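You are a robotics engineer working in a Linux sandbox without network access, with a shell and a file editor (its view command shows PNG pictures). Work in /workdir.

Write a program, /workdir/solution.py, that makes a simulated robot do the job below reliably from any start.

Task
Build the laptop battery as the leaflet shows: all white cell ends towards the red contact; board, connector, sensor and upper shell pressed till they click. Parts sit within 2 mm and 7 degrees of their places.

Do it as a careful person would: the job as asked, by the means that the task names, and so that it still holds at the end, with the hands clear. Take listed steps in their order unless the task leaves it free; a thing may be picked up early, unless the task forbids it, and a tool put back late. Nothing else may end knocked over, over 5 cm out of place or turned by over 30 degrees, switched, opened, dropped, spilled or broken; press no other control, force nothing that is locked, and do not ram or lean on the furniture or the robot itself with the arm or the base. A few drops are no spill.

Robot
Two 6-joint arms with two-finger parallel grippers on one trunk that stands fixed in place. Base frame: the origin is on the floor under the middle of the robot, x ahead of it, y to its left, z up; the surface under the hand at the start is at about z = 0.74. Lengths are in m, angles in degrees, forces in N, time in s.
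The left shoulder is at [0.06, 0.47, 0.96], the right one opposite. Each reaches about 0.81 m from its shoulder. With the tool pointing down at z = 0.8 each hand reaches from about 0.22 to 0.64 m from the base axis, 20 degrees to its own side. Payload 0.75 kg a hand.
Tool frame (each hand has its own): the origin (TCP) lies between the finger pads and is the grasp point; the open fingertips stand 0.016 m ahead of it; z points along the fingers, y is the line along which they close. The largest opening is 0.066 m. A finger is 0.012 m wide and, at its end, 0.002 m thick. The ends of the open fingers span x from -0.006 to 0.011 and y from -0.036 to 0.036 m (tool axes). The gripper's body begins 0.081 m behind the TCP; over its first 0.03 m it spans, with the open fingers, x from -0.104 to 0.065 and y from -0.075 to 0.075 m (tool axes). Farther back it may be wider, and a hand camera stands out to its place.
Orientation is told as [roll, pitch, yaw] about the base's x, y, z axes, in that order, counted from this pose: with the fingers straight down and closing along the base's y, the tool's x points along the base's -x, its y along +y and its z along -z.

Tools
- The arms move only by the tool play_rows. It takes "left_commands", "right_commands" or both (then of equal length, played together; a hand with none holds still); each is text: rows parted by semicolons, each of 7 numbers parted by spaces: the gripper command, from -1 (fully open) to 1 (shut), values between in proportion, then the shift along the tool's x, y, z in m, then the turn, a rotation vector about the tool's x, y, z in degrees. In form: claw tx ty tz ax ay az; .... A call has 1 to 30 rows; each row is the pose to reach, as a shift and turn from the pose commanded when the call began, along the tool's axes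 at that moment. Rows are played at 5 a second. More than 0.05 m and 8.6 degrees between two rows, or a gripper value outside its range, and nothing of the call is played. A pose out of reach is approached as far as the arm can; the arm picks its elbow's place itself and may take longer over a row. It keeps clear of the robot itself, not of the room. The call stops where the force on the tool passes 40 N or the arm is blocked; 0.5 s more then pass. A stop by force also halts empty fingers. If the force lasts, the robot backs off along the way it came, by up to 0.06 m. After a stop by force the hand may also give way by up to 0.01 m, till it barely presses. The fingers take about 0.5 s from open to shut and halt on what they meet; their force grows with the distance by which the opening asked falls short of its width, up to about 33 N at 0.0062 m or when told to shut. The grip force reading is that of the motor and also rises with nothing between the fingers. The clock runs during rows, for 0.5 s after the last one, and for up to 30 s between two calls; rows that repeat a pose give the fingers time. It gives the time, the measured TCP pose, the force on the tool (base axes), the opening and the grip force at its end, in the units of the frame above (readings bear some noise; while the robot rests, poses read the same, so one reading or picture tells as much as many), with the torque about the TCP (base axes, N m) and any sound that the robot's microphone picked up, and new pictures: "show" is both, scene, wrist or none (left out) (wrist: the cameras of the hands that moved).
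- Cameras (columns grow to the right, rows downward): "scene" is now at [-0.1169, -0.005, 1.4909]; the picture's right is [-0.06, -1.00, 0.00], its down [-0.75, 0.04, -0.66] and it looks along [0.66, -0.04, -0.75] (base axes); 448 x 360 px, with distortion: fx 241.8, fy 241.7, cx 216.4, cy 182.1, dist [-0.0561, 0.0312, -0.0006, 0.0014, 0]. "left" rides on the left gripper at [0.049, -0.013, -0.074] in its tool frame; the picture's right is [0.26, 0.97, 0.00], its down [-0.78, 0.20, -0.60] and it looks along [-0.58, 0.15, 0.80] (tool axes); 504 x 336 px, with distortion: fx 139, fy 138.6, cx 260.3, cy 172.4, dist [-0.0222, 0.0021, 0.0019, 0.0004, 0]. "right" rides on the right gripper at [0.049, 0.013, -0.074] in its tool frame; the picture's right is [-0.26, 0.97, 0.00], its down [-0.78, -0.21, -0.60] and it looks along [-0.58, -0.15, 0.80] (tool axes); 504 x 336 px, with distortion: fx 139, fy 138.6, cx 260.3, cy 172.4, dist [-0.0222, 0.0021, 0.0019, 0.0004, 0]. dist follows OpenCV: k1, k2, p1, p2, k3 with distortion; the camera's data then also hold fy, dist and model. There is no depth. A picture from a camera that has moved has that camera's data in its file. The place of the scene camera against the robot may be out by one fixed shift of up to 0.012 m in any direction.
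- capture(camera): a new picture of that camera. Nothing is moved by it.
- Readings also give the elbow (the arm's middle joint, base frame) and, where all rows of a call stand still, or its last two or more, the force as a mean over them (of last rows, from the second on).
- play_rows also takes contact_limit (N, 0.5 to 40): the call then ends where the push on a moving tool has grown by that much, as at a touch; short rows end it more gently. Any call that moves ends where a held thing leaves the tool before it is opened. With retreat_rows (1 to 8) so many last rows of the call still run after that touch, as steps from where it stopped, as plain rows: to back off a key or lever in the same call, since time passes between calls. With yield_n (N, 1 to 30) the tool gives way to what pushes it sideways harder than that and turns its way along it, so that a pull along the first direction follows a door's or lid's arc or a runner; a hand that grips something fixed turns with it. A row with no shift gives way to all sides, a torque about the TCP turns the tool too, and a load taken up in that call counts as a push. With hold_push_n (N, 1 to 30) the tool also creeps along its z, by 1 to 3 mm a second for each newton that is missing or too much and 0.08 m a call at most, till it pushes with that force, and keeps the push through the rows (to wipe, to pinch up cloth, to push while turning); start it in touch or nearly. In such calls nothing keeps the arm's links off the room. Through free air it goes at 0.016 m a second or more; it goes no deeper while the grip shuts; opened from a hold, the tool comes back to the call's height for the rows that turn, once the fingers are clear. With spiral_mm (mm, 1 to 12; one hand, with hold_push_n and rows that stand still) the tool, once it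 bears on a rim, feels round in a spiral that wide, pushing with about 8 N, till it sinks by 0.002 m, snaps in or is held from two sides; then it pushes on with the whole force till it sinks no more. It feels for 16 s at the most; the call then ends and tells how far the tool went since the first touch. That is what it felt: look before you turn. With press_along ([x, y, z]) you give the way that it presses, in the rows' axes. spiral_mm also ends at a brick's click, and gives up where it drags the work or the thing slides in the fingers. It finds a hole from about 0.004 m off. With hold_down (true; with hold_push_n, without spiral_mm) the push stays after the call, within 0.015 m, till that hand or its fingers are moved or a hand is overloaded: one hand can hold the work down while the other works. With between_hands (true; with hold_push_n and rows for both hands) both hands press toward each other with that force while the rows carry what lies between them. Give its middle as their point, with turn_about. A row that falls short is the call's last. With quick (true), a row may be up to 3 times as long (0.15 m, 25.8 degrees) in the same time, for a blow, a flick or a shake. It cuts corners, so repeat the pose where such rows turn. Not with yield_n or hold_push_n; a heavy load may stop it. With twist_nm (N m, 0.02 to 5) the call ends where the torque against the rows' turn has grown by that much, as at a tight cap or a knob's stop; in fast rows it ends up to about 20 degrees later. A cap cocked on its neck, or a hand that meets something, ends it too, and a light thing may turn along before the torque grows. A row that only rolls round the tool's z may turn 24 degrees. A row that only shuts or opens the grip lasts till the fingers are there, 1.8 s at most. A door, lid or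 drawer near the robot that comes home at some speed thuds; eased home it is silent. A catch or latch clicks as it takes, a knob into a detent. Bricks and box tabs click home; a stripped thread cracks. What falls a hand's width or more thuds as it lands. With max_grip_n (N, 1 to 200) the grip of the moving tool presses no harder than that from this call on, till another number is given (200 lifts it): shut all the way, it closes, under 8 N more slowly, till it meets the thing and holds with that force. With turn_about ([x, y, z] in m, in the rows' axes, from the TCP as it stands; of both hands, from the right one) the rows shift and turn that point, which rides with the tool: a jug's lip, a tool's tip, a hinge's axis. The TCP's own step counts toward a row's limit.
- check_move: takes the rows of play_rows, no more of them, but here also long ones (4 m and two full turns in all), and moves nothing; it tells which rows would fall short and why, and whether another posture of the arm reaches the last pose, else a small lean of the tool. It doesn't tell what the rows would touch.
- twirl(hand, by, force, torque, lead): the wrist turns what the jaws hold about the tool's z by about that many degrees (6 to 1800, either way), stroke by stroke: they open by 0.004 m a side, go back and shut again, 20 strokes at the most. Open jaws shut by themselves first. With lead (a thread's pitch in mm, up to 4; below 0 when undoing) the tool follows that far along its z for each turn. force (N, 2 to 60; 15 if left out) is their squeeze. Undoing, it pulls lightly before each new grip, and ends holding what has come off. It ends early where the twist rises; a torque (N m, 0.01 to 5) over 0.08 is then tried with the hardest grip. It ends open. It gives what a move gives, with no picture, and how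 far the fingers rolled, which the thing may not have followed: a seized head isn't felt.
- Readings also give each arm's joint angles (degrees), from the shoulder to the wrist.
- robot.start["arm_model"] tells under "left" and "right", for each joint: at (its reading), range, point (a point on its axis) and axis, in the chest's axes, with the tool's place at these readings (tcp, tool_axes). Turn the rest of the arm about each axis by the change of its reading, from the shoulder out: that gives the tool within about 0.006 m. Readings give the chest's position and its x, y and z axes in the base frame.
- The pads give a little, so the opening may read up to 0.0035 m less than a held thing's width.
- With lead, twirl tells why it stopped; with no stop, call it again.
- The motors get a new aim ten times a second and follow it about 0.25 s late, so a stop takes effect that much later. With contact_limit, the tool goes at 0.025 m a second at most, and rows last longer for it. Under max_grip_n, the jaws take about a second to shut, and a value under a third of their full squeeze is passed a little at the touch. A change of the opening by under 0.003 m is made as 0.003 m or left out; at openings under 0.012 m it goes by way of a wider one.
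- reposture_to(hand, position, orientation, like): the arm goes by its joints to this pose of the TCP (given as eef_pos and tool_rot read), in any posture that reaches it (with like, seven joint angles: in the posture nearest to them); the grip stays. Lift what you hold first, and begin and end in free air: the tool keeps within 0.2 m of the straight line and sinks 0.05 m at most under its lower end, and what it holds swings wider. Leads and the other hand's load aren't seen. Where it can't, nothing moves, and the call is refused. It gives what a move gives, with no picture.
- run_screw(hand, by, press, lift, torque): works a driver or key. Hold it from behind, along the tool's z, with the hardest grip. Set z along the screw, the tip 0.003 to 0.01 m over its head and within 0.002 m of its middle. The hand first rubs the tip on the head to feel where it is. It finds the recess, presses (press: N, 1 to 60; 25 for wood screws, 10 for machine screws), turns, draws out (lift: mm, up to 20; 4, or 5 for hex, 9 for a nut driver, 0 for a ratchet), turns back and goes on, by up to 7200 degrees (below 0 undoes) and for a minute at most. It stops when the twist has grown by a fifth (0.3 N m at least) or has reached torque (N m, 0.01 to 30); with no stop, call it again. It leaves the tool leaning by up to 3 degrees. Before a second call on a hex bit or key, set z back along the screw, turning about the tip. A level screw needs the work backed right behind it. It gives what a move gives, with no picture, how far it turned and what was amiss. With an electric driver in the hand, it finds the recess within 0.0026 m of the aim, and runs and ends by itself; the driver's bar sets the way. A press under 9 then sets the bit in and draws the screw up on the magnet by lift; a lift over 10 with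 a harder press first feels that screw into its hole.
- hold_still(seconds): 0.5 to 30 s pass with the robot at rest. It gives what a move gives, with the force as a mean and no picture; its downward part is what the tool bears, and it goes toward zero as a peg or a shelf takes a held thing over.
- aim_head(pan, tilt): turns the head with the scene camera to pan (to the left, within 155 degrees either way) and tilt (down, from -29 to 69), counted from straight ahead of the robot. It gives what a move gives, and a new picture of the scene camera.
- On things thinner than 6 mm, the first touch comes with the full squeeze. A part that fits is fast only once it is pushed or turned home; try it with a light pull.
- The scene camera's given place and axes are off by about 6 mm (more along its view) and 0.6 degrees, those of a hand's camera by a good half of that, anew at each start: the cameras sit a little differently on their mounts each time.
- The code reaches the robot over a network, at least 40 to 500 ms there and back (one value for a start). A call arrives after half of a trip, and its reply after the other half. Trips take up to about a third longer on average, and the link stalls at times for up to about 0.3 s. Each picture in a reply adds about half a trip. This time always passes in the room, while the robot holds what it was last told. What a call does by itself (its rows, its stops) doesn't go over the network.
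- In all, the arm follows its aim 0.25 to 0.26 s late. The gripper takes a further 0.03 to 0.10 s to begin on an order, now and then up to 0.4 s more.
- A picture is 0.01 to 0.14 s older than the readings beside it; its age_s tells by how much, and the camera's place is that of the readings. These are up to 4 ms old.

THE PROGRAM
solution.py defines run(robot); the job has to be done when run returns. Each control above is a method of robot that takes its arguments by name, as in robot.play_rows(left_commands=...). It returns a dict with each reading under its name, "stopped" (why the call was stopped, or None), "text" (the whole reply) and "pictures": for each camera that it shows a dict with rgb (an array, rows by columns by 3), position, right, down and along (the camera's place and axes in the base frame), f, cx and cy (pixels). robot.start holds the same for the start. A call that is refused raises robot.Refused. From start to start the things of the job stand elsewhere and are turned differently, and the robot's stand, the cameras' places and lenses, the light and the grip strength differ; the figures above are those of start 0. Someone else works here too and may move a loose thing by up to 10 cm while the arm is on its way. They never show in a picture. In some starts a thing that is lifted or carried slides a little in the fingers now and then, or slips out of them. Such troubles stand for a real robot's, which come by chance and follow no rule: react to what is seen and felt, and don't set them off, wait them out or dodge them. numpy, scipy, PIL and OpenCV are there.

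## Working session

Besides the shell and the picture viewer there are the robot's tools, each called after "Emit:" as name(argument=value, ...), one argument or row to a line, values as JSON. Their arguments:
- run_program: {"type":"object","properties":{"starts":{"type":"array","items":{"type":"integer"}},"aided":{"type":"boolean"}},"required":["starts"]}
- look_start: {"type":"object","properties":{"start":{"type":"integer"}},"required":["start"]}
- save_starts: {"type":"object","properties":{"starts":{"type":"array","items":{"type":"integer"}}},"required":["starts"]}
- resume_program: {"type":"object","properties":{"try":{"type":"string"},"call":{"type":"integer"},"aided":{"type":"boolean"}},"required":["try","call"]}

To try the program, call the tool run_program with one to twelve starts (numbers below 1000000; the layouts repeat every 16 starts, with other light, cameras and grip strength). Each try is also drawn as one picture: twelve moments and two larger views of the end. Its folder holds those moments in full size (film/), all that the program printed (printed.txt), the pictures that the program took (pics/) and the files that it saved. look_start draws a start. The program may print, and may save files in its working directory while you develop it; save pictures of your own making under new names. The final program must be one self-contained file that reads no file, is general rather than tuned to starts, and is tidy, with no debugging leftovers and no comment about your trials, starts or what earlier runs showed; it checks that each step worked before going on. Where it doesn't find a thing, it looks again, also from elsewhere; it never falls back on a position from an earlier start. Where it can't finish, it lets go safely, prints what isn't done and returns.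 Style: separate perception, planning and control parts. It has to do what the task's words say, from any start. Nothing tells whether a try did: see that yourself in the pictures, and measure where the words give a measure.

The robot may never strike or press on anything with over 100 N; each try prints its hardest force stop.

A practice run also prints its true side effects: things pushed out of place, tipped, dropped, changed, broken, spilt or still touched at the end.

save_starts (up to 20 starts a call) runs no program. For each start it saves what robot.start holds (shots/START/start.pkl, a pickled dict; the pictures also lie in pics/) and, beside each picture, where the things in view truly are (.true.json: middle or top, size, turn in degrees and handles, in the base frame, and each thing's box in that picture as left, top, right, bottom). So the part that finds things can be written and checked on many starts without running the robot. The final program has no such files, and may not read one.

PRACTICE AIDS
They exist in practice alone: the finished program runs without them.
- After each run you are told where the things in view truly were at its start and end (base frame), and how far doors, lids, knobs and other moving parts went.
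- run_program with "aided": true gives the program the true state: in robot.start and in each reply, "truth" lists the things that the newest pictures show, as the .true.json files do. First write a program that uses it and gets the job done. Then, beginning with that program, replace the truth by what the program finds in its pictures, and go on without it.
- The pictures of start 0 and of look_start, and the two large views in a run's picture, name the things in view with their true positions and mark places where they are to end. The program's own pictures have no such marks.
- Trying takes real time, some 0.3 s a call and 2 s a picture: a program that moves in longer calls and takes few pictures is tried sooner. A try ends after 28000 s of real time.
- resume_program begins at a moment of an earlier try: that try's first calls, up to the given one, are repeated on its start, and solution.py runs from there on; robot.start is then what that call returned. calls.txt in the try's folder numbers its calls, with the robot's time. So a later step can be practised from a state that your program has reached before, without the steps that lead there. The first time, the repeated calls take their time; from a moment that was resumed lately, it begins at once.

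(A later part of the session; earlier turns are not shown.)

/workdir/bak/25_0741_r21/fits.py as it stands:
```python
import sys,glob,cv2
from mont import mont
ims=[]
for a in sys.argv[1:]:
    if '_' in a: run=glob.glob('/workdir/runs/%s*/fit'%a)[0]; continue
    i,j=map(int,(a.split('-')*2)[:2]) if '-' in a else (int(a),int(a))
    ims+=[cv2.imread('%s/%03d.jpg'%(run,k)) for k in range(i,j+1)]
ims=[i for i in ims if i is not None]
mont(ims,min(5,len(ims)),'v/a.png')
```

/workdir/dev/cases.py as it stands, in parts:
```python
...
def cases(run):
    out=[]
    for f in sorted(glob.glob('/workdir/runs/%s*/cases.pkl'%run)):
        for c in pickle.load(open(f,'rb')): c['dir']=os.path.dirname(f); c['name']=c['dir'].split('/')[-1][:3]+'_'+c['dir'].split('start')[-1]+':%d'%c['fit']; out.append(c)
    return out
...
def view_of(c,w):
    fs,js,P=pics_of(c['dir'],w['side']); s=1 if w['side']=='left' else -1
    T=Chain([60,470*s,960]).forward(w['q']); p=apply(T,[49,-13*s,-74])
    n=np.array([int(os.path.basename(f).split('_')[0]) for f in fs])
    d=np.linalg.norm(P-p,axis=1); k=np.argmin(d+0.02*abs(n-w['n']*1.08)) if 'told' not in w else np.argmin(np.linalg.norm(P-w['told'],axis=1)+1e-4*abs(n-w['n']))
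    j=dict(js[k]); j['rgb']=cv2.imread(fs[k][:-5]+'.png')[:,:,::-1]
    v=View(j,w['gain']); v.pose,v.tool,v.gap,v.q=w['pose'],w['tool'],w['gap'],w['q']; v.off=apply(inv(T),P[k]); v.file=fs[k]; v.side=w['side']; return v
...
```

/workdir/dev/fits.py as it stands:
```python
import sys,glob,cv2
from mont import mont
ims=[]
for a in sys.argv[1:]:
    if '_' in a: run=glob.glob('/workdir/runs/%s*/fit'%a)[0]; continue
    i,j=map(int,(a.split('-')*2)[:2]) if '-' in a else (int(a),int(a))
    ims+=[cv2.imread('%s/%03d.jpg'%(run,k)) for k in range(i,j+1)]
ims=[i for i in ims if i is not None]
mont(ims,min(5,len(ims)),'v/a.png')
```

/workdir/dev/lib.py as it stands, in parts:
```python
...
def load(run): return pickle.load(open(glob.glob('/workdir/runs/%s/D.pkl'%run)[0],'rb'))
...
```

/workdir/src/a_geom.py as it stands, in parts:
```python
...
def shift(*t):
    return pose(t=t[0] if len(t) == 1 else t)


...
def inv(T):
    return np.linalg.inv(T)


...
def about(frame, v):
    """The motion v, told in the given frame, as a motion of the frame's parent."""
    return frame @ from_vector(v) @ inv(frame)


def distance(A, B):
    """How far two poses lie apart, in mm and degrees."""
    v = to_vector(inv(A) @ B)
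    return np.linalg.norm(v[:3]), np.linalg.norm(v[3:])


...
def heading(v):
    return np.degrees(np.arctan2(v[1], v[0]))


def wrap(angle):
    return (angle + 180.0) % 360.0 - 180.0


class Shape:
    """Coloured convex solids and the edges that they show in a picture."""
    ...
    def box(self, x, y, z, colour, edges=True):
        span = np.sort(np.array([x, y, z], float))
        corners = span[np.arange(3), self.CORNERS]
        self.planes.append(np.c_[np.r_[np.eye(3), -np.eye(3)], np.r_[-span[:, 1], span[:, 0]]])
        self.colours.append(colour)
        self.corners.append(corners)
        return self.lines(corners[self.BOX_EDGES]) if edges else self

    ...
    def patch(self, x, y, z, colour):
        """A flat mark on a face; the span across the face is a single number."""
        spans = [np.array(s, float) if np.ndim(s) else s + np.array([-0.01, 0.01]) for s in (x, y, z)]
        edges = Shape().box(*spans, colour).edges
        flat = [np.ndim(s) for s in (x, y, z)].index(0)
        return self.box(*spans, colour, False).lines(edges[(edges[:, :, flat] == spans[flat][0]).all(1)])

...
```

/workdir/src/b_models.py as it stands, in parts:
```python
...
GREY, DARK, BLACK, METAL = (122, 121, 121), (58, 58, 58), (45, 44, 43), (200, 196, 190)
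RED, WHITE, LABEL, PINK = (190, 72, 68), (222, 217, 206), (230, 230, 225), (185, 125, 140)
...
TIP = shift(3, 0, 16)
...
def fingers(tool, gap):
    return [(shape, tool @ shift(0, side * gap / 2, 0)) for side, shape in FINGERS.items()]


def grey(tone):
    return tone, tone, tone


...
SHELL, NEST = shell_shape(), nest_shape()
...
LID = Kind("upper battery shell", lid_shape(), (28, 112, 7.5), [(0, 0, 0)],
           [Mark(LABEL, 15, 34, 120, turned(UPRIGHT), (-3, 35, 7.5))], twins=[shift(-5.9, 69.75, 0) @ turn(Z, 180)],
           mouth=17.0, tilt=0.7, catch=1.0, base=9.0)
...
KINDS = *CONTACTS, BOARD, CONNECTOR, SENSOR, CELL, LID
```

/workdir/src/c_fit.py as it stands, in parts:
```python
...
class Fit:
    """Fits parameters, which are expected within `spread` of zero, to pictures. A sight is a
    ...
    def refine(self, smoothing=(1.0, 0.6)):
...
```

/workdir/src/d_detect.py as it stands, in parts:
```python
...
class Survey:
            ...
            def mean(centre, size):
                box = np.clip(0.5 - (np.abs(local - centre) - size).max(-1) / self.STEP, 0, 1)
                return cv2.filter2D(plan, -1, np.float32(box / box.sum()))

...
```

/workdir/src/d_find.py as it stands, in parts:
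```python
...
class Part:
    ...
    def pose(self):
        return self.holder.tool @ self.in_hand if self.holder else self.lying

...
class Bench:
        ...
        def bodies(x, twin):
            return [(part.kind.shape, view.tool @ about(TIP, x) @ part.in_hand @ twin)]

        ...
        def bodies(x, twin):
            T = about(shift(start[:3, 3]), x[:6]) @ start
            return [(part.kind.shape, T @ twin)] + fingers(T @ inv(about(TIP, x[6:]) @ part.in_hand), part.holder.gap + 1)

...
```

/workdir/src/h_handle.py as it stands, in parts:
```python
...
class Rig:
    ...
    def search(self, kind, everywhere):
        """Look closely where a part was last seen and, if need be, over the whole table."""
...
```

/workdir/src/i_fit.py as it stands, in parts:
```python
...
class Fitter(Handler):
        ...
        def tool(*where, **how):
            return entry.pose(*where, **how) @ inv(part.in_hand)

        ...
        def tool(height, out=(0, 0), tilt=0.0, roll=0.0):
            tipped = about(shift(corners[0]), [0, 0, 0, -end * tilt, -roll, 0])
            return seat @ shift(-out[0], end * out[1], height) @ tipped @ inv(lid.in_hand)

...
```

View /workdir/v/a.png

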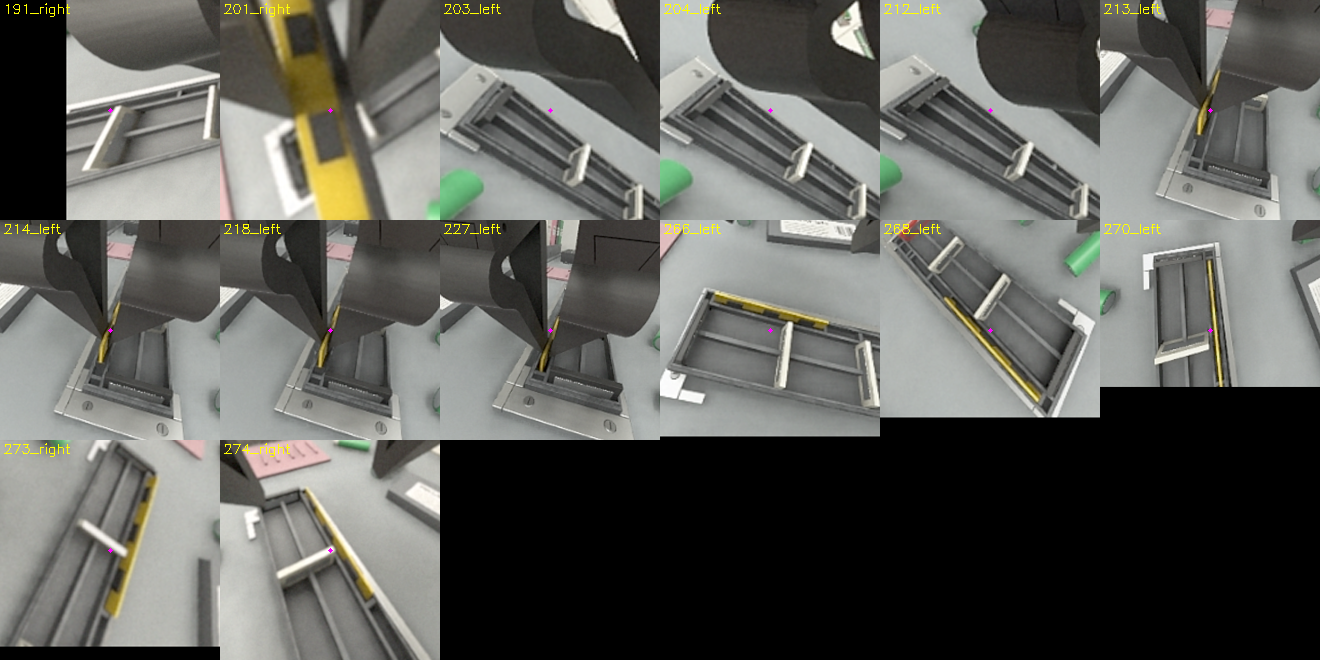

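```bash
cd /workdir && sed -n '/STEP 13/,$p' runs/021_start115/log.txt | grep -v "fit .* shell \(left\|right\)" | grep -v "window\|press [0-9] \|press 1[0-9]\|press 2[024]" | cut -c1-190 | head -150
```

```text
[520 1119] === STEP 13 upper battery shell cpu 144
[520 1119] plan upper battery shell 9.0 (right,False) [570.9 60.3 747.6]
[523 1130]  fit 267 lying upper battery shell agr 0.49 len 566 [0.8 0.6 1.1 -0.6 0.3 0.1] share 0.52 [0.0 -156.6]
[523 1130]    truth lying err [0.8 1.0 1.7] tool [1.7 0.7 -0.9] start off 0.7 tilt 0 
[523 1130]  fit 268 lying upper battery shell agr 0.11 len 708 [-1.1 -10.2 -0.1 -0.2 -0.2 -0.7] share -1.90 [-65.3 0.0]
[523 1130]    truth lying err [-6.4 -14.8 0.2] tool [-13.0 -5.5 -7.8] start off 74.7 tilt 0 UNSEEN
[523 1130]  fit 269 lying upper battery shell agr 0.12 len 517 [3.7 5.5 2.0 0.2 -0.1 4.5] share -1.60 [-27.8 0.0]
[523 1130]    truth lying err [-6.5 25.5 2.8] tool [23.1 -8.1 10.1] start off 49.7 tilt 0 UNSEEN
[523 1130]  fit 270 lying upper battery shell agr 0.49 len 570 [2.4 25.2 1.1 -1.1 0.3 -0.1] share 0.53 [0.0 -156.9]
[523 1130]    truth lying err [0.8 0.6 1.7] tool [1.4 0.8 -1.2] start off 24.7 tilt 0 
[523 1130]  fit 271 lying upper battery shell agr 0.16 len 479 [-3.0 -9.4 -2.9 -0.3 -0.5 3.8] share 0.32 [0.0 -96.0]
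[523 1130]    truth lying err [-1.5 15.9 -2.4] tool [12.4 -2.5 9.9] start off 25.3 tilt 0 UNSEEN
[523 1130]  fit 272 lying upper battery shell agr 0.09 len 278 [-0.2 -1.2 -0.4 0.1 -0.0 3.4] share -0.09 [0.0 -49.9]
[523 1130]    truth lying err [2.8 49.1 0.2] tool [42.6 -0.4 24.4] start off 50.3 tilt 0 UNSEEN
[523 1130]  fit 273 lying upper battery shell agr 0.20 len 196 [-4.9 10.5 2.1 -0.7 -0.1 0.0] share 0.00 [0.0 -49.9]
[523 1130]    truth lying err [-0.4 85.7 2.6] tool [75.3 -5.9 40.5] start off 75.3 tilt 0 UNSEEN
[524 1134]  fit 274 lying upper battery shell agr 0.45 len 1181 [0.1 -0.1 -0.1 -0.6 0.4 0.1] share 0.46 [0.0]
[524 1134]    truth lying err [0.9 0.8 1.5] tool [1.5 0.8 -0.9] start off 2.1 tilt 0 
[529 1140] at the grasp right [0.1 0.2 0.5]
[530 1142] gap 54.7 of 56.0
[531 1144]  fit 275 held upper battery shell agr 0.44 len 625 [0.2 -0.1 1.4 -0.4 0.7 -0.3] share 0.33 [0.0]
[531 1144]    truth held err [0.7 1.4 0.6] tool [1.5 0.6 0.2] start off 1.1 tilt 0 
[531 1144] plan upper battery shell 5.2 (right,False) [571.7 61.4 770.6]
[532 1148]  fit 277 held upper battery shell agr 0.58 len 629 [-0.0 0.0 0.2 0.9 -0.2 0.4] share 0.30 [0.0]
[532 1148]    truth held err [0.0 -1.2 0.8] tool [-0.6 0.0 -1.3] start off 1.8 tilt 1 
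[539 1158] lid hover [-0.9 -1.7 4.2 -1.2 -1.7 6.8 -1.1 -1.7 8.1 -1.3 -1.7 10.7]
[540 1159] lid corner [-0.6 -1.2 -1.0 0.2 -1.2 1.5 -0.7 -1.4 3.1 -0.0 -1.4 5.7]
[541 1161] lid drawn [-0.2 -0.9 -0.9 -0.2 -0.9 1.3 -0.3 -0.9 3.1 -0.4 -1.0 5.3]
[542 1162] lid edge [0.1 -0.6 -0.6 -0.3 -0.6 -1.6 -0.1 -0.5 3.4 -0.4 -0.5 2.3]
[543 1164] lid folded [0.9 0.2 -0.1 1.9 0.2 -1.4 0.9 -0.0 0.1 1.9 -0.0 -1.2]
[544 1165]  fit 279 held upper battery shell agr 0.17 len 609 [0.6 0.2 -1.0 -2.8 2.7 1.8] share 0.79 [0.0]
[544 1165]    truth held err [5.4 -0.0 3.1] tool [1.5 5.5 -2.6] start off 3.3 tilt 2 UNSEEN
[544 1165] lid seen [1.0 2.2 -0.0 12.6 1.6 11.3 0.8 -0.8 1.9 12.5 -1.4 13.3]
[544 1165] lid pressed [1.0 2.2 -0.0 12.6 1.6 11.3 0.8 -0.8 1.9 12.5 -1.4 13.3]
[550 1173] lid hover [0.7 -2.0 4.0 6.2 -2.1 6.7 0.6 -3.4 7.4 6.1 -3.5 10.2]
[551 1174] lid corner [1.2 -1.6 1.6 6.0 -1.7 4.8 1.1 -2.9 5.0 5.8 -2.9 8.2]
[552 1176] lid drawn [1.0 1.6 1.3 6.0 1.5 4.5 0.9 0.3 4.8 5.9 0.2 8.0]
[553 1177] lid edge [1.1 1.2 0.8 6.0 1.1 2.4 0.9 -0.1 4.5 5.8 -0.1 6.1]
[554 1179] lid folded [1.6 0.1 1.9 1.5 0.1 1.3 1.6 0.1 2.2 1.5 0.1 1.6]
[555 1181]  fit 281 held upper battery shell agr 0.32 len 592 [-0.2 -0.1 -1.1 -0.5 -0.8 -1.6] share 0.90 [0.0]
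[555 1181]    truth held err [0.8 -0.1 -5.9] tool [-2.7 0.9 5.2] start off 6.3 tilt 3 
[555 1181] lid seen [1.4 -1.8 1.0 -3.3 -1.9 -3.3 1.3 -0.6 2.5 -3.3 -0.7 -1.8]
[555 1181] lid pressed [1.4 -1.8 1.0 -3.3 -1.9 -3.3 1.3 -0.6 2.5 -3.3 -0.7 -1.8]
[559 1188]  fit 283 lying upper battery shell agr 0.35 len 553 [3.3 -0.2 7.0 -3.1 1.7 -0.6] share 0.79 [0.0]
[559 1188]    truth lying err [2.1 -1.5 4.7] tool [0.5 1.9 -5.0] start off 2.9 tilt 0 
[559 1188] review upper battery shell [3.4 -1.4 12.2 0.7 -1.7 0.2] True
[559 1188] plan upper battery shell 0.9 (left,False) [443.1 65.5 762.7]
[561 1198]  fit 284 lying upper battery shell agr 0.29 len 979 [4.1 -1.4 15.6 4.8 -0.7 -1.5] share 0.78 [0.0]
[561 1198]    truth lying err [6.1 -2.9 20.3] tool [4.0 -5.5 -20.3] start off 5.4 tilt 0 UNSEEN
[561 1198]  fit 285 lying upper battery shell agr 0.28 len 782 [-2.8 6.6 -1.1 -3.1 2.9 -0.7] share 0.32 [0.0]
[561 1198]    truth lying err [0.2 -69.9 3.6] tool [70.0 0.9 -0.0] start off 76.7 tilt 0 UNSEEN
[561 1198]  fit 286 lying upper battery shell agr 0.32 len 810 [-2.5 5.0 -3.1 -2.1 3.8 -0.6] share 0.58 [0.0]
[561 1198]    truth lying err [0.1 -46.5 1.7] tool [46.5 0.5 0.7] start off 51.8 tilt 0 
[561 1198]  fit 287 lying upper battery shell agr 0.22 len 918 [3.0 4.1 13.1 1.5 -0.4 -1.0] share 0.72 [0.0]
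[561 1198]    truth lying err [5.4 -22.5 17.8] tool [23.4 -4.5 -16.8] start off 27.0 tilt 0 UNSEEN
[561 1198]  fit 288 lying upper battery shell agr 0.33 len 890 [2.2 -10.2 8.3 -3.3 -7.4 1.5] share 0.79 [0.0]
[561 1198]    truth lying err [4.0 13.3 13.0] tool [-12.5 -3.7 -13.8] start off 24.0 tilt 0 
[561 1198]  fit 289 lying upper battery shell agr 0.28 len 785 [-1.9 -14.4 -5.8 0.4 2.0 -1.7] share 0.76 [0.0]
[561 1198]    truth lying err [-0.3 34.1 -1.1] tool [-34.1 -0.1 -0.7] start off 48.7 tilt 0 UNSEEN
[561 1198]  fit 290 lying upper battery shell agr 0.18 len 703 [4.2 10.7 11.9 2.6 1.2 -1.3] share 0.61 [0.0]
[561 1198]    truth lying err [5.4 84.2 16.7] tool [-83.1 -6.1 -21.1] start off 73.6 tilt 0 UNSEEN
[561 1198] TROUBLE the upper battery shell is not where it was seen
[574 1245] found upper battery shell (-0.19,470,179,759) (-0.22,430,187,759) (-0.86,361,152,748) (-0.86,752,134,748) (-0.87,735,264,748)
[593 1312] found upper battery shell (-0.15,428,179,759) (-0.2,443,187,759) (-0.43,412,182,748) (-0.68,698,78,748) (-0.85,736,269,748)
[612 1378] found upper battery shell (-0.16,425,179,759) (-0.22,441,187,759) (-0.5,752,154,748) (-0.69,692,55,748) (-0.8,670,236,748)
[631 1444] found upper battery shell (-0.15,428,179,759) (-0.2,443,187,759) (-0.75,698,78,748) (-0.82,736,269,748) (-0.89,674,142,748)
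[631 1444] real 1771 cpu 180
```

```bash
cd /workdir && cat dev/full.py; cat dev/whole.py;  dev/py dev/fits.py 021_start115 275 277 279 281 283 284 285 286 288
```

```text
# full.py RUN fit ids... : whole pictures (turned) with the shell and nest as believed
import sys
from cases import *
run=sys.argv[1]; ids=list(map(int,sys.argv[2:])); ims=[]
for c in cases(run):
    if c['fit'] in ids:
        v=view_of(c,c['views'][-1]); k=KINDS[c['kind']]
        px=v.project(apply(c['shell'],np.concatenate(NEST.corners))); px=px[np.isfinite(px).all(1)]
        lo,hi=px.min(0).clip(0),px.max(0).clip(max=(503,335)); m=(lo+hi)/2; size=660; h=min(max(hi-lo)/2+6,120); z=-size/2/h
        M=np.array([[z,0,size/2-z*m[0]],[0,z,size/2-z*m[1]]])
        im=cv2.warpAffine(v.rgb.clip(0,255).astype(np.uint8)[:,:,::-1],M,(size,size),flags=cv2.INTER_CUBIC); im=((im/255.)**.6*255).astype(np.uint8)
        draw(im,M,v,[(SHELL,c['shell'])],v.hand+[(NEST,c['shell'])]); draw(im,M,v,[(NEST,c['shell'])],v.hand+[(SHELL,c['shell'])],(0,255,0))
        cv2.putText(im,c['name'],(3,13),0,.45,(0,255,255),1); ims.append(im)
while len(ims)%2: ims.append(ims[0]*0)
cv2.imwrite('/workdir/v/a.png',np.vstack([np.hstack(ims[i:i+2]) for i in range(0,len(ims),2)]))
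# whole.py RUN fit ids... : whole pictures with the fitted part (magenta) and its start (green)
import sys
from cases import *
run=sys.argv[1]; ids=list(map(int,sys.argv[2:])); ims=[]
for c in cases(run):
    if c['fit'] in ids:
        v=view_of(c,c['views'][-1]); k=KINDS[c['kind']]; z=-1.3
        M=np.array([[z,0,655],[0,z,436]])
        im=cv2.warpAffine(v.rgb.clip(0,255).astype(np.uint8)[:,:,::-1],M,(655,436),flags=cv2.INTER_CUBIC); im=((im/255.)**.7*255).astype(np.uint8)
        draw(im,M,v,[(k.shape,c['start'])],v.hand,(0,255,0)); draw(im,M,v,[(k.shape,c['T'])],v.hand)
        cv2.putText(im,c['name'],(3,13),0,.45,(0,255,255),1); ims.append(im)
while len(ims)%2: ims.append(ims[0]*0)
cv2.imwrite('/workdir/v/a.png',np.vstack([np.hstack(ims[i:i+2]) for i in range(0,len(ims),2)]))
```

```bash
cd /workdir && dev/py dev/whole.py 021_start115 277 279 281 283 284 286
```

```text
(no output)
```

View /workdir/v/a.png

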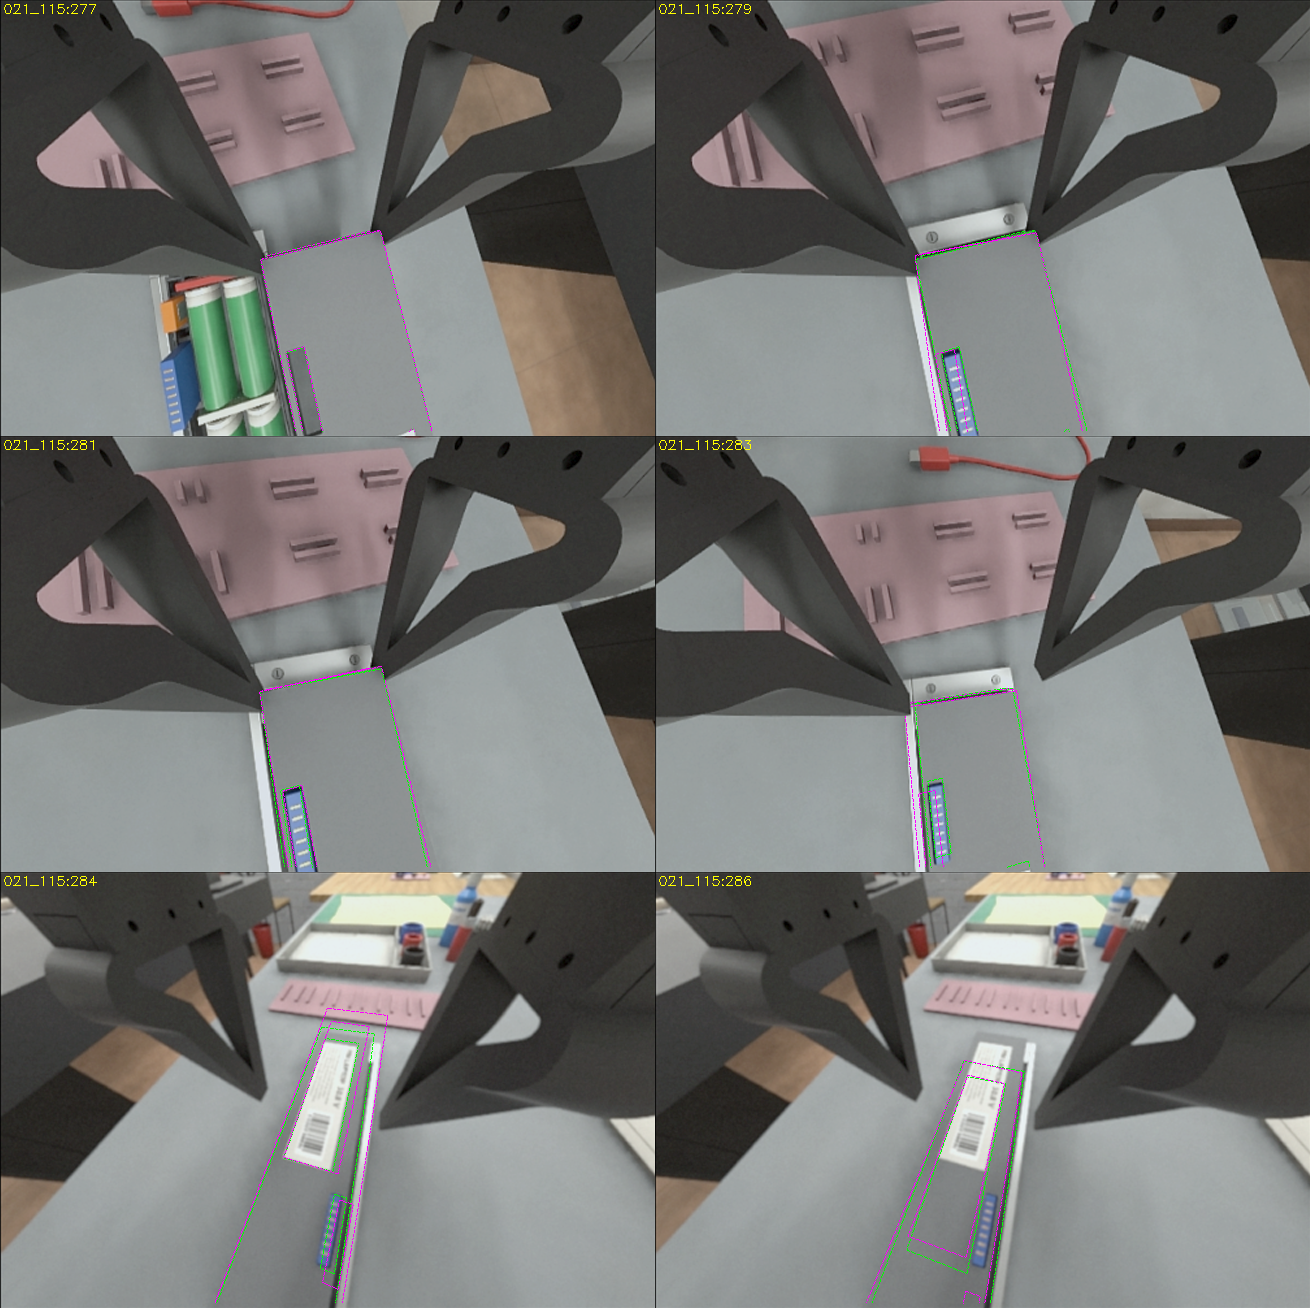

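```bash
cd /workdir && cat dev/t_lid2.py; cat dev/lib.py; sed -n 60,177p src/a_geom.py
```

```text
from cases import *
import lib
C=[c for c in cases('017')+cases('016') if c['kind']==7 and c['tag']=='lying' and c['true'] and abs(c['true']['tilt'])<3]
seen=collections.Counter()
for c in C:
    B=Bench(); B.shell=c['shell']; B.parts=[Part(KINDS[k],T) for k,T in c['others']]
    seen[c['name'][:6]]+=1
    if seen[c['name'][:6]]>8: continue
    T=shift(c['true']['at'])@turn(Z,c['true']['yaw']+90)
    p=Part(LID,T); B.parts.append(p)
    vs=[view_of(c,w) for w in c['views']]; out=[]
    bodies=lambda x:[(LID.shape,about(shift(T[:3,3]),x)@T)]
    sights=[(v,bodies,B.around(v,p)+[(SHELL,B.shell)]) for v in vs]
    f=Fit(sights,[6,6,2.5,1,1,7]).search(swarm=600).refine()
    for tw in LID.twins:
        msg=[]; lib.note=lambda *a: msg.append(a[0])
        out.append('%4.0f %-26s'%(window_seen(vs[-1],bodies(f.x)[0][1]@tw,sights[-1][2]),''.join(msg)))
    print('%-11s'%c['name'],'S' if B.in_shell(p) else ' ',' | '.join(out),flush=True)
import glob,pickle,sys,time,os,json
sys.path.insert(0,'/workdir/dev')
for _f in sorted(glob.glob('/workdir/src/[a-z]_*.py')): exec(compile(open(_f).read(),_f,'exec'))
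from mont import mont,bgr,zoom
np.set_printoptions(suppress=True,linewidth=200,precision=2)
if 'TABLE_TONE' not in globals(): TABLE_TONE=np.array([125.,132,138])
def overlay(view,bodies,others=(),crop=None,z=4,gamma=0.6,reach=400,col=(0,255,0)):
    o=Outline(view,bodies,others,reach)
    px=o.locate(o.edges(bodies))[0] if len(o.edge) else np.zeros((0,2))
    if crop is None:
        lo=np.maximum(px.min(0)-8,0).astype(int); hi=np.minimum(px.max(0)+8,[view.width,view.height]).astype(int); crop=(*lo,*hi)
    im=bgr({'rgb':view.rgb.clip(0,255).astype(np.uint8)},crop,z,False,gamma)
    for u,v in (px-crop[:2]+.5)*z:
        if 0<=u<im.shape[1] and 0<=v<im.shape[0]: im[int(v),int(u)]=col
    return im
def load(run): return pickle.load(open(glob.glob('/workdir/runs/%s/D.pkl'%run)[0],'rb'))
def pic(d): return d['o']['pictures'][d['side']]
def trace_fit(*a): pass
def trace_call(*a): pass
def note(*a): pass
def survey(s):
    D=load('012_start%d'%s); views=[]
    for d in D['views']:
        v=View(d['pic']); v.pose,v.tool,v.gap,v.q,v.side=d['pose'],d['tool'],d['gap'],d['q'],d['side']; views.append(v)
    S=View(D['scene']); S.rgb*=table_gain(S,D['shell'])
    for vs in(views[:9],views[9:]):
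        g=np.median([table_gain(v,D['shell']) for v in vs[:4]],0)
        for v in vs: v.rgb*=g
    return D,views,S
def truth_pose(t):
    T=shift(np.array(t['centre'])*1000); n=t['name']
    if 'contact' in n: return T@turn(Z,t['yaw'])
    if n in('control board','connector','heat sensor'): return T@turn(Z,t['yaw']+270)@turn(Y,t['tilt'])
    return T@turn(Z,t['yaw']+90)@turn(X,0)
def truth_parts(s):
    names={k.name:k for k in KINDS}; seen={}
    for f in sorted(glob.glob('/workdir/shots/%d/pics/*.true.json'%(s%16))):
        for t in json.load(open(f))['things']:
            if t['name'] in names: seen[tuple(t['centre'])]=(names[t['name']],truth_pose(t))
    return list(seen.values())

SHELL_AT=lambda s:np.array([448+50*(s%16 in(9,10,11)),[-40,60,-90,60,160,10,110,10,-40,-40,60,60,-40,-40,110,60][s%16],740.])
class FakeArm:
    def __init__(s,side):
        s.side,s.sign=side,1 if side=='left' else -1; s.chain=Chain([60,470*s.sign,960]); s.calibration=Calibration(s.chain); s.opening=66; s.mishaps=[]
        s.q=s.calibration.posture(pointing([300,380*s.sign,1010],-30*s.sign))
    def solids(s): return []
    tool=property(lambda s:s.calibration.tool(s.q))
def describe(T):
    return 'lean %.0f'%np.degrees(np.arccos(-T[2,2]))
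def load_state(run,k):
    S=pickle.load(open(glob.glob('/workdir/runs/%s*/st/%d.pkl'%(run,k))[0],'rb')); B=Bench(); B.shell,B.play=S['shell'],S['play']
    B.clutter=Clutter.__new__(Clutter); B.clutter.__dict__.update(S['clutter'])
    for d in S['parts']:
        p=Part(KINDS[d['kind']],d['lying']); p.__dict__.update(d,kind=p.kind); p.place=None if d['place'] is None else p.kind.places[d['place']]; B.parts.append(p)
    arms=[FakeArm('left'),FakeArm('right')]
    for a,d in zip(arms,S['arms']): a.calibration.x,a.calibration.P,a.calibration.q=d['cal']; a.mount=d['mount']
    return B,arms,Planner(B,arms)
def trace_case(*a): pass
    return frame @ from_vector(v) @ inv(frame)


def distance(A, B):
    """How far two poses lie apart, in mm and degrees."""
    v = to_vector(inv(A) @ B)
    return np.linalg.norm(v[:3]), np.linalg.norm(v[3:])


def between(A, B, step=30.0, angle=6.0):
    """Poses along the straight way from A to B, without A."""
    v = to_vector(inv(A) @ B)
    count = int(max(np.linalg.norm(v[:3]) / step, np.linalg.norm(v[3:]) / angle)) + 1
    return [A @ from_vector(v * k / count) for k in range(1, count + 1)]


def swing(a, b):
    """The least turn that takes direction a to direction b."""
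    axis = np.cross(a, b)
    return turn(axis / (np.linalg.norm(axis) + 1e-12), np.degrees(np.arctan2(np.linalg.norm(axis), a @ b)))


def heading(v):
    return np.degrees(np.arctan2(v[1], v[0]))


def wrap(angle):
    return (angle + 180.0) % 360.0 - 180.0


class Shape:
    """Coloured convex solids and the edges that they show in a picture."""

    CORNERS = np.array(list(itertools.product((0, 1), repeat=3)))
    BOX_EDGES = np.array([(a, a | b) for a in range(8) for b in (1, 2, 4) if not a & b])

    def __init__(self):
        self.planes, self.colours, self.corners = [], [], []
        self.edges = np.zeros((0, 2, 3))

    def box(self, x, y, z, colour, edges=True):
        span = np.sort(np.array([x, y, z], float))
        corners = span[np.arange(3), self.CORNERS]
        self.planes.append(np.c_[np.r_[np.eye(3), -np.eye(3)], np.r_[-span[:, 1], span[:, 0]]])
        self.colours.append(colour)
        self.corners.append(corners)
        return self.lines(corners[self.BOX_EDGES]) if edges else self

    def hull(self, points, colour):
        self.planes.append(np.unique(ConvexHull(points).equations.round(4), axis=0))
        self.colours.append(colour)
        self.corners.append(np.array(points, float))
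        return self

    def patch(self, x, y, z, colour):
        """A flat mark on a face; the span across the face is a single number."""
        spans = [np.array(s, float) if np.ndim(s) else s + np.array([-0.01, 0.01]) for s in (x, y, z)]
        edges = Shape().box(*spans, colour).edges
        flat = [np.ndim(s) for s in (x, y, z)].index(0)
        return self.box(*spans, colour, False).lines(edges[(edges[:, :, flat] == spans[flat][0]).all(1)])

    def lines(self, edges):
        self.edges = np.concatenate([self.edges, np.asarray(edges, float)])
        return self

    def radius(self):
        return np.linalg.norm(np.concatenate(self.corners), axis=1).max()

    def outline(self, eye):
        """The edges for an eye at that place."""
        return self.edges

    def clearance(self, points):
        """At least how far points lie outside the solids."""
        return np.min([(points @ planes[:, :3].T + planes[:, 3]).max(-1) for planes in self.planes], 0)

    def cast(self, eye, rays, shrink=0.0):
        """Where each ray first enters a solid (in ray lengths), its colour and its normal."""
        first = np.full(len(rays), np.inf)
        colour, normal = np.zeros((2, len(rays), 3))
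        for planes, tone in zip(self.planes, self.colours):
            slope = rays @ planes[:, :3].T
            slope[slope == 0] = 1e-9
            t = -(planes[:, :3] @ eye + planes[:, 3] + shrink) / slope
            entry = np.where(slope < 0, t, -np.inf)
            near = entry.max(1)
            hit = (near < np.where(slope > 0, t, np.inf).min(1)) & (near > 0) & (near < first)
            first[hit], colour[hit] = near[hit], tone
            normal[hit] = planes[entry[hit].argmax(1), :3]
        return first, colour, normal


class Rod(Shape):
    """A round bar along y, in lengths of different colours."""

    SIDES = 24

    def __init__(self, radius, ends, colours):
        super().__init__()
        angles = np.arange(self.SIDES) * 2 * np.pi / self.SIDES
        ring = 1.005 * radius * np.c_[np.cos(angles), np.zeros(self.SIDES), np.sin(angles)]
        self.rings = [ring + y * Y for y in ends]
        for first, second, colour in zip(self.rings, self.rings[1:], colours):
            self.hull(np.r_[first, second], colour)
        for ring in self.rings:
            self.lines(np.stack([ring, np.roll(ring, 1, 0)], 1))

    def disc(self, end, share, colour):
        """A round mark on an end face, as a share of its width."""
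        ring = self.rings[end] * (share, 1, share)
        return self.hull(np.r_[ring - 0.01 * Y, ring + 0.01 * Y], colour).lines(np.stack([ring, np.roll(ring, 1, 0)], 1))

    def outline(self, eye):
        across = self.rings[0][:, ::2] - eye[::2]
        bearing = (across[:, 0] * eye[2] - across[:, 1] * eye[0]) / np.linalg.norm(across, axis=1)
        return np.r_[self.edges, [(first[k], second[k]) for k in (bearing.argmin(), bearing.argmax())
                                  for first, second in zip(self.rings, self.rings[1:])]]
```

```bash
cd /workdir && cat > dev/t2.py <<'E'
from cases import *
C=[c for r in('017','019','020','021') for c in cases(r) if c['kind']==7 and c['true'] and np.abs((c['true']['at']-c['shell'][:3,3])[:2]).max()<5 and c['true']['at'][2]<765 and np.linalg.norm(c['start'][:3,3]-c['true']['at'])<10]
print(len(C))
def lid(col):
    s=Shape().box((-28, 28), (-112, 112), (-7.5, 7.5), grey(114)).patch((-20.05, 14.15), (-25.4, 95.15), 7.5, LABEL)
    return s.patch((17.8, 25.3), (-72.4, -37.7), 7.5, col) if col else s
def lid2():
    return lid(BLACK).patch((18.5,24.5),(-72.05,-38.05),7.52,(115,135,195))
V={'old':(LID.shape,0),'nest':(LID.shape,1),'nest+blue':(lid((115,135,195)),1),'nest+none':(lid(None),1),'nest+both':(lid2(),1)}
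res=collections.defaultdict(list)
for c in C[int(sys.argv[1])::2]:
    vs=[view_of(c,w) for w in c['views']]; others=[(KINDS[k].shape,T) for k,T in c['others']]; start=c['start']; out=''
    for name,(shape,nest) in V.items():
        if c['tag']=='held': bodies=lambda x:[(shape,vs[-1].tool@about(TIP,x)@inv(vs[-1].tool)@start)]
        else: bodies=lambda x:[(shape,about(shift(start[:3,3]),x)@start)]
        f=Fit([(v,bodies,v.hand+others+[(SHELL,c['shell'])]+[(NEST,c['shell'])]*nest) for v in vs],c['spread']).search(swarm=600).refine()
        T=bodies(f.x)[0][1]; d=T[:3,3]-c['true']['at']; slope=224*T[2,1]; yaw=wrap(heading(T[:3,1])-c['true']['yaw']-180)
        res[name].append(np.r_[d,abs(slope)-224*np.sin(np.radians(c['true']['tilt'])),yaw,f.agreement,c['tag']=='held'])
        out+=' | %5.1f %5.1f %5.1f %5.1f %.2f'%(*d,slope,f.agreement)
    T=start; res['start'].append(np.r_[T[:3,3]-c['true']['at'],abs(224*T[2,1])-224*np.sin(np.radians(c['true']['tilt'])),wrap(heading(T[:3,1])-c['true']['yaw']-180),0,c['tag']=='held'])
    if np.abs(res['old'][-1][:4]).max()>3.5 or np.abs(res['nest+blue'][-1][:4]).max()>3.5: print('%-12s %-5s t%d'%(c['name'],c['tag'],c['true']['tilt']),out,flush=True)
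pickle.dump(dict(res),open('/tmp/l%s.pkl'%sys.argv[1],'wb'))
E
dev/py dev/t2.py 0 > /tmp/l0.txt & dev/py dev/t2.py 1 > /tmp/l1.txt; wait; cat /tmp/l0.txt /tmp/l1.txt; python3 - <<'E'
import pickle,numpy as np
np.set_printoptions(suppress=True,precision=2,linewidth=200)
A,B=[pickle.load(open('/tmp/l%d.pkl'%k,'rb')) for k in (0,1)]
for k in A:
    v=np.array(A[k]+B[k])
    for h in 0,1:
        w=v[v[:,-1]==h,:-1]; print('%-10s'%k,'held' if h else 'lying',len(w),'mean',w.mean(0),'sd',w.std(0),'max',abs(w).max(0)[:5])
E
```

```text
91
019_93:261   held  t0  |  -0.1  -1.8   2.1  11.8 0.40 |   0.0  -1.9   0.2   0.7 0.45 |  -0.0  -3.1   0.5   0.6 0.35 |  -0.0  -3.1   0.5   0.5 0.38 |  -0.0  -1.9   0.2   0.7 0.43
021_115:281  held  t3  |   0.8  -0.1  -5.9  -4.3 0.32 |   0.8  -0.1  -5.4  -3.5 0.31 |   1.6  -0.1  -7.6  -4.6 0.23 |   1.2  -0.1  -6.6  -4.0 0.27 |   1.2  -0.0  -5.1  -3.3 0.31
021_115:284  lying t0  |   6.1  -2.9  20.3  18.9 0.29 |   6.3  -3.0  20.9  18.5 0.25 |   0.2  -1.1   0.2  -2.6 0.52 |   0.2  -1.1   0.4  -3.0 0.61 |   0.2  -1.1   0.2  -2.7 0.47
91
017_71:227   lying t0  |  -0.2  -0.1   0.0   2.2 0.38 |  -0.2  -0.1  -0.0   1.9 0.32 |  -0.2  -0.8  -0.5  -9.6 0.38 |  -0.2  -1.0  -0.4 -12.5 0.47 |  -0.3  -0.1  -0.1   0.8 0.33
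017_78:236   held  t1  |  -0.1   0.7  -3.2  11.8 0.46 |  -0.0   0.8   1.0  -2.4 0.49 |  -0.0   0.8   1.0  -2.4 0.50 |  -0.0   0.8   1.0  -2.4 0.52 |  -0.0   0.8   1.0  -2.5 0.49
019_83:353   lying t0  |  -0.4   0.3  -3.5  -2.4 0.61 |  -0.4   0.3  -3.5  -2.3 0.62 |  -0.4   0.3  -3.5  -2.3 0.62 |  -0.4   0.3  -3.5  -2.3 0.67 |  -0.3   0.2  -3.3  -2.1 0.58
019_95:241   held  t0  |  -0.1   0.8   0.4   6.8 0.43 |  -0.1   0.5  -0.1  -0.1 0.55 |  -0.2   0.6  -0.2  -0.1 0.51 |  -0.2   0.5  -0.1  -0.3 0.59 |  -0.1   0.4   0.1  -0.8 0.53
021_115:279  held  t2  |   5.4  -0.0   3.1  11.4 0.17 |   5.4   0.0   2.8  10.6 0.18 |  -0.4  -0.7 -10.2 -14.7 0.33 |   2.0  -0.5  -6.1  -8.6 0.46 |  -0.7   0.3   1.6  10.3 0.39
021_115:283  lying t0  |   2.1  -1.5   4.7 -12.0 0.35 |   1.9  -1.5   5.5 -11.1 0.33 |  -1.4  -1.3   0.0 -12.8 0.37 |  -3.7  -1.2  -1.1 -11.7 0.28 |   1.4  -1.5   4.7 -12.3 0.21
old        lying 44 mean [ 0.52 -0.51  0.15  1.44  0.03  0.53] sd [1.11 0.61 3.27 3.27 0.25 0.09] max [ 6.15  2.92 20.32 18.89  0.84]
old        held 47 mean [ 0.2  -0.17 -0.27  0.46 -0.14  0.54] sd [0.98 0.65 1.38 3.   0.51 0.11] max [ 5.43  2.02  5.9  11.76  2.98]
nest       lying 44 mean [ 0.52 -0.54  0.22  1.49  0.03  0.53] sd [1.12 0.64 3.37 3.16 0.26 0.1 ] max [ 6.32  3.02 20.89 18.5   0.91]
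nest       held 47 mean [ 0.2  -0.17 -0.22 -0.1  -0.12  0.55] sd [0.97 0.65 1.24 2.06 0.5  0.11] max [5.41 1.92 5.45 8.23 2.96]
nest+blue  lying 44 mean [ 0.31 -0.51 -0.4   1.3   0.03  0.55] sd [0.7  0.51 0.82 2.42 0.2  0.08] max [ 1.56  1.77  3.5  12.79  0.44]
nest+blue  held 47 mean [ 0.08 -0.2  -0.59 -0.05 -0.06  0.55] sd [0.63 0.73 1.94 2.16 0.27 0.11] max [ 1.65  3.05 10.19  7.1   0.71]
nest+none  lying 44 mean [ 0.26 -0.52 -0.41  1.36  0.02  0.58] sd [0.88 0.51 0.82 2.56 0.2  0.09] max [ 3.67  1.78  3.45 12.48  0.46]
nest+none  held 47 mean [ 0.12 -0.2  -0.48 -0.2  -0.07  0.59] sd [0.67 0.73 1.48 1.96 0.3  0.09] max [2.05 3.07 6.62 7.68 0.98]
nest+both  lying 44 mean [ 0.38 -0.51 -0.23  1.22  0.06  0.52] sd [0.66 0.51 1.18 2.19 0.25 0.1 ] max [ 1.53  1.68  4.69 12.28  1.07]
nest+both  held 47 mean [ 0.09 -0.17 -0.22 -0.14 -0.04  0.55] sd [0.62 0.65 1.16 2.09 0.27 0.1 ] max [1.65 1.98 5.1  8.41 0.72]
start      lying 44 mean [ 0.18 -0.38 -0.65 -0.8   0.1   0.  ] sd [0.94 0.59 1.4  1.58 0.37 0.  ] max [3.14 1.89 4.73 3.91 1.56]
start      held 47 mean [ 0.13 -0.02 -1.99 -2.58 -0.09  0.  ] sd [0.96 0.96 2.37 3.59 0.52 0.  ] max [ 3.18  4.26  8.01 10.82  2.13]
```

```bash
cd /workdir && cat > dev/t2.py <<'E'
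from cases import *
C=[c for r in('017','019','020','021') for c in cases(r) if c['true']]
rows=collections.defaultdict(list)
for c in C:
    if c['tag']=='held' and np.linalg.norm(c['start'][:3,3]-c['true']['at'])<15:
        rows[KINDS[c['kind']].name,bool(c['seen'])].append([np.linalg.norm(c['start'][:3,3]-c['true']['at']),np.linalg.norm(c['T'][:3,3]-c['true']['at'])])
for k in sorted(rows): v=np.array(rows[k]); print(k,len(v),'rms',np.sqrt((v**2).mean(0)),'max',v.max(0))
# offered replay
O=[c for c in C if c['tag']=='offered' and c['kind']!=6]
pairs=[(a,b) for a,b in zip(O,O[1:]) if len(a['views'])==1 and len(b['views'])==2 and a['dir']==b['dir']]
res=collections.defaultdict(list)
for a,b in pairs[int(sys.argv[1])::2]:
    kind=KINDS[a['kind']]; vs=[view_of(b,w) for w in b['views']]; others=[(KINDS[k].shape,T) for k,T in a['others']]+[(SHELL,a['shell'])]
    R=vs[-1].tool[:3,:3]
    if distance(a['start'],b['T'])[1]>40: continue
    for name,(s1,s2) in {'z4':(4,2),'z1.2':(1.2,.7),'z.6':(.6,.4),'z.3':(.3,.2)}.items():
        T=a['start']
        for n,sp in (1,[4,4,s1,2,2,2]),(2,[2,2,s2,1.5,1.5,1.5]):
            start=T
            def bodies(x):
                T=about(pose(R,start[:3,3]),x[:6])@start
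                return [(kind.shape,T)]+fingers(T@inv(about(TIP,x[6:])@a['in_hand']),a['holder_gap']+1)
            f=Fit([(v,bodies,v.hand+others) for v in vs[:n]],np.r_[sp,0.7,0.3,0.7,2,2,1]).search(swarm=600).refine(); T=bodies(f.x)[0][1]
        res[name].append(np.r_[(T[:3,3]-b['true']['at'])@R,a['kind']])
pickle.dump(dict(res),open('/tmp/l%s.pkl'%sys.argv[1],'wb'))
E
dev/py dev/t2.py 0 > /tmp/l0.txt & dev/py dev/t2.py 1 > /tmp/l1.txt; wait; cat /tmp/l0.txt; python3 - <<'E'
import pickle,numpy as np
np.set_printoptions(suppress=True,precision=2,linewidth=200)
A,B=[pickle.load(open('/tmp/l%d.pkl'%k,'rb')) for k in (0,1)]
for h in 1,3,4,5:
  for k in A:
    v=np.array(A[k]+B[k]); w=v[v[:,-1]==h,:-1]; print('%-6s'%k,h,len(w),'mean',w.mean(0),'sd',w.std(0),'max',abs(w).max(0))
E
```

```text
('battery cell', True) 696 rms [1.87 1.69] max [ 8.86 10.16]
('bridge contact', False) 386 rms [1.89 1.81] max [7.41 6.96]
('bridge contact', True) 88 rms [2.3  2.34] max [6.9  6.86]
('connector', False) 45 rms [2.62 2.57] max [5.6  5.33]
('connector', True) 428 rms [2.43 2.21] max [6.72 6.42]
('control board', False) 1 rms [0.78 0.59] max [0.78 0.59]
('control board', True) 253 rms [2.05 1.98] max [6.27 6.23]
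('heat sensor', False) 4 rms [0.9  0.87] max [1.18 1.16]
('heat sensor', True) 358 rms [2.5  2.61] max [8.27 5.01]
('minus contact', False) 3 rms [7.5  7.71] max [8.57 8.81]
('minus contact', True) 268 rms [2.28 2.27] max [8.29 8.55]
('plus contact', True) 195 rms [1.27 1.25] max [3.7  2.82]
('upper battery shell', False) 1 rms [3.27 6.26] max [3.27 6.26]
('upper battery shell', True) 137 rms [2.91 1.55] max [9.8  5.96]
z4     1 3 mean [-0.61  0.2   1.9 ] sd [0.92 0.64 0.82] max [1.87 1.11 2.91]
z1.2   1 3 mean [-0.35  0.13  1.18] sd [1.01 0.62 0.8 ] max [1.76 1.02 1.79]
z.6    1 3 mean [-0.1   0.03  0.34] sd [1.1  0.61 1.02] max [1.62 0.89 1.3 ]
z.3    1 3 mean [-0.01  0.08 -0.  ] sd [1.13 0.54 1.14] max [1.57 0.84 1.55]
z4     3 43 mean [-0.14  0.25  0.15] sd [1.11 1.51 2.1 ] max [3.68 5.75 5.76]
z1.2   3 43 mean [-0.17  0.17  0.43] sd [1.1  1.25 1.43] max [3.78 5.09 4.27]
z.6    3 43 mean [-0.17  0.15  0.58] sd [1.11 1.3  1.43] max [3.61 5.05 4.63]
z.3    3 43 mean [-0.16  0.19  0.6 ] sd [1.11 1.22 1.52] max [3.68 5.06 4.95]
z4     4 53 mean [-0.4  -0.05  1.15] sd [1.38 0.96 2.09] max [5.3  2.73 5.26]
z1.2   4 53 mean [-0.29 -0.04  0.67] sd [1.38 0.87 1.38] max [6.75 2.19 3.33]
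z.6    4 53 mean [-0.15 -0.04  0.46] sd [1.22 0.83 1.3 ] max [5.34 2.17 2.5 ]
z.3    4 53 mean [-0.15 -0.02  0.36] sd [1.26 0.84 1.31] max [5.46 2.16 2.56]
z4     5 37 mean [-0.44  0.02  1.4 ] sd [1.1  1.17 1.6 ] max [2.52 3.26 4.52]
z1.2   5 37 mean [-0.36 -0.02  1.17] sd [0.89 1.08 1.4 ] max [1.99 2.93 4.06]
z.6    5 37 mean [-0.34 -0.02  1.06] sd [0.87 1.07 1.54] max [2.01 2.84 4.61]
z.3    5 37 mean [-0.33 -0.03  1.04] sd [0.87 1.06 1.61] max [2.   2.81 4.82]
```

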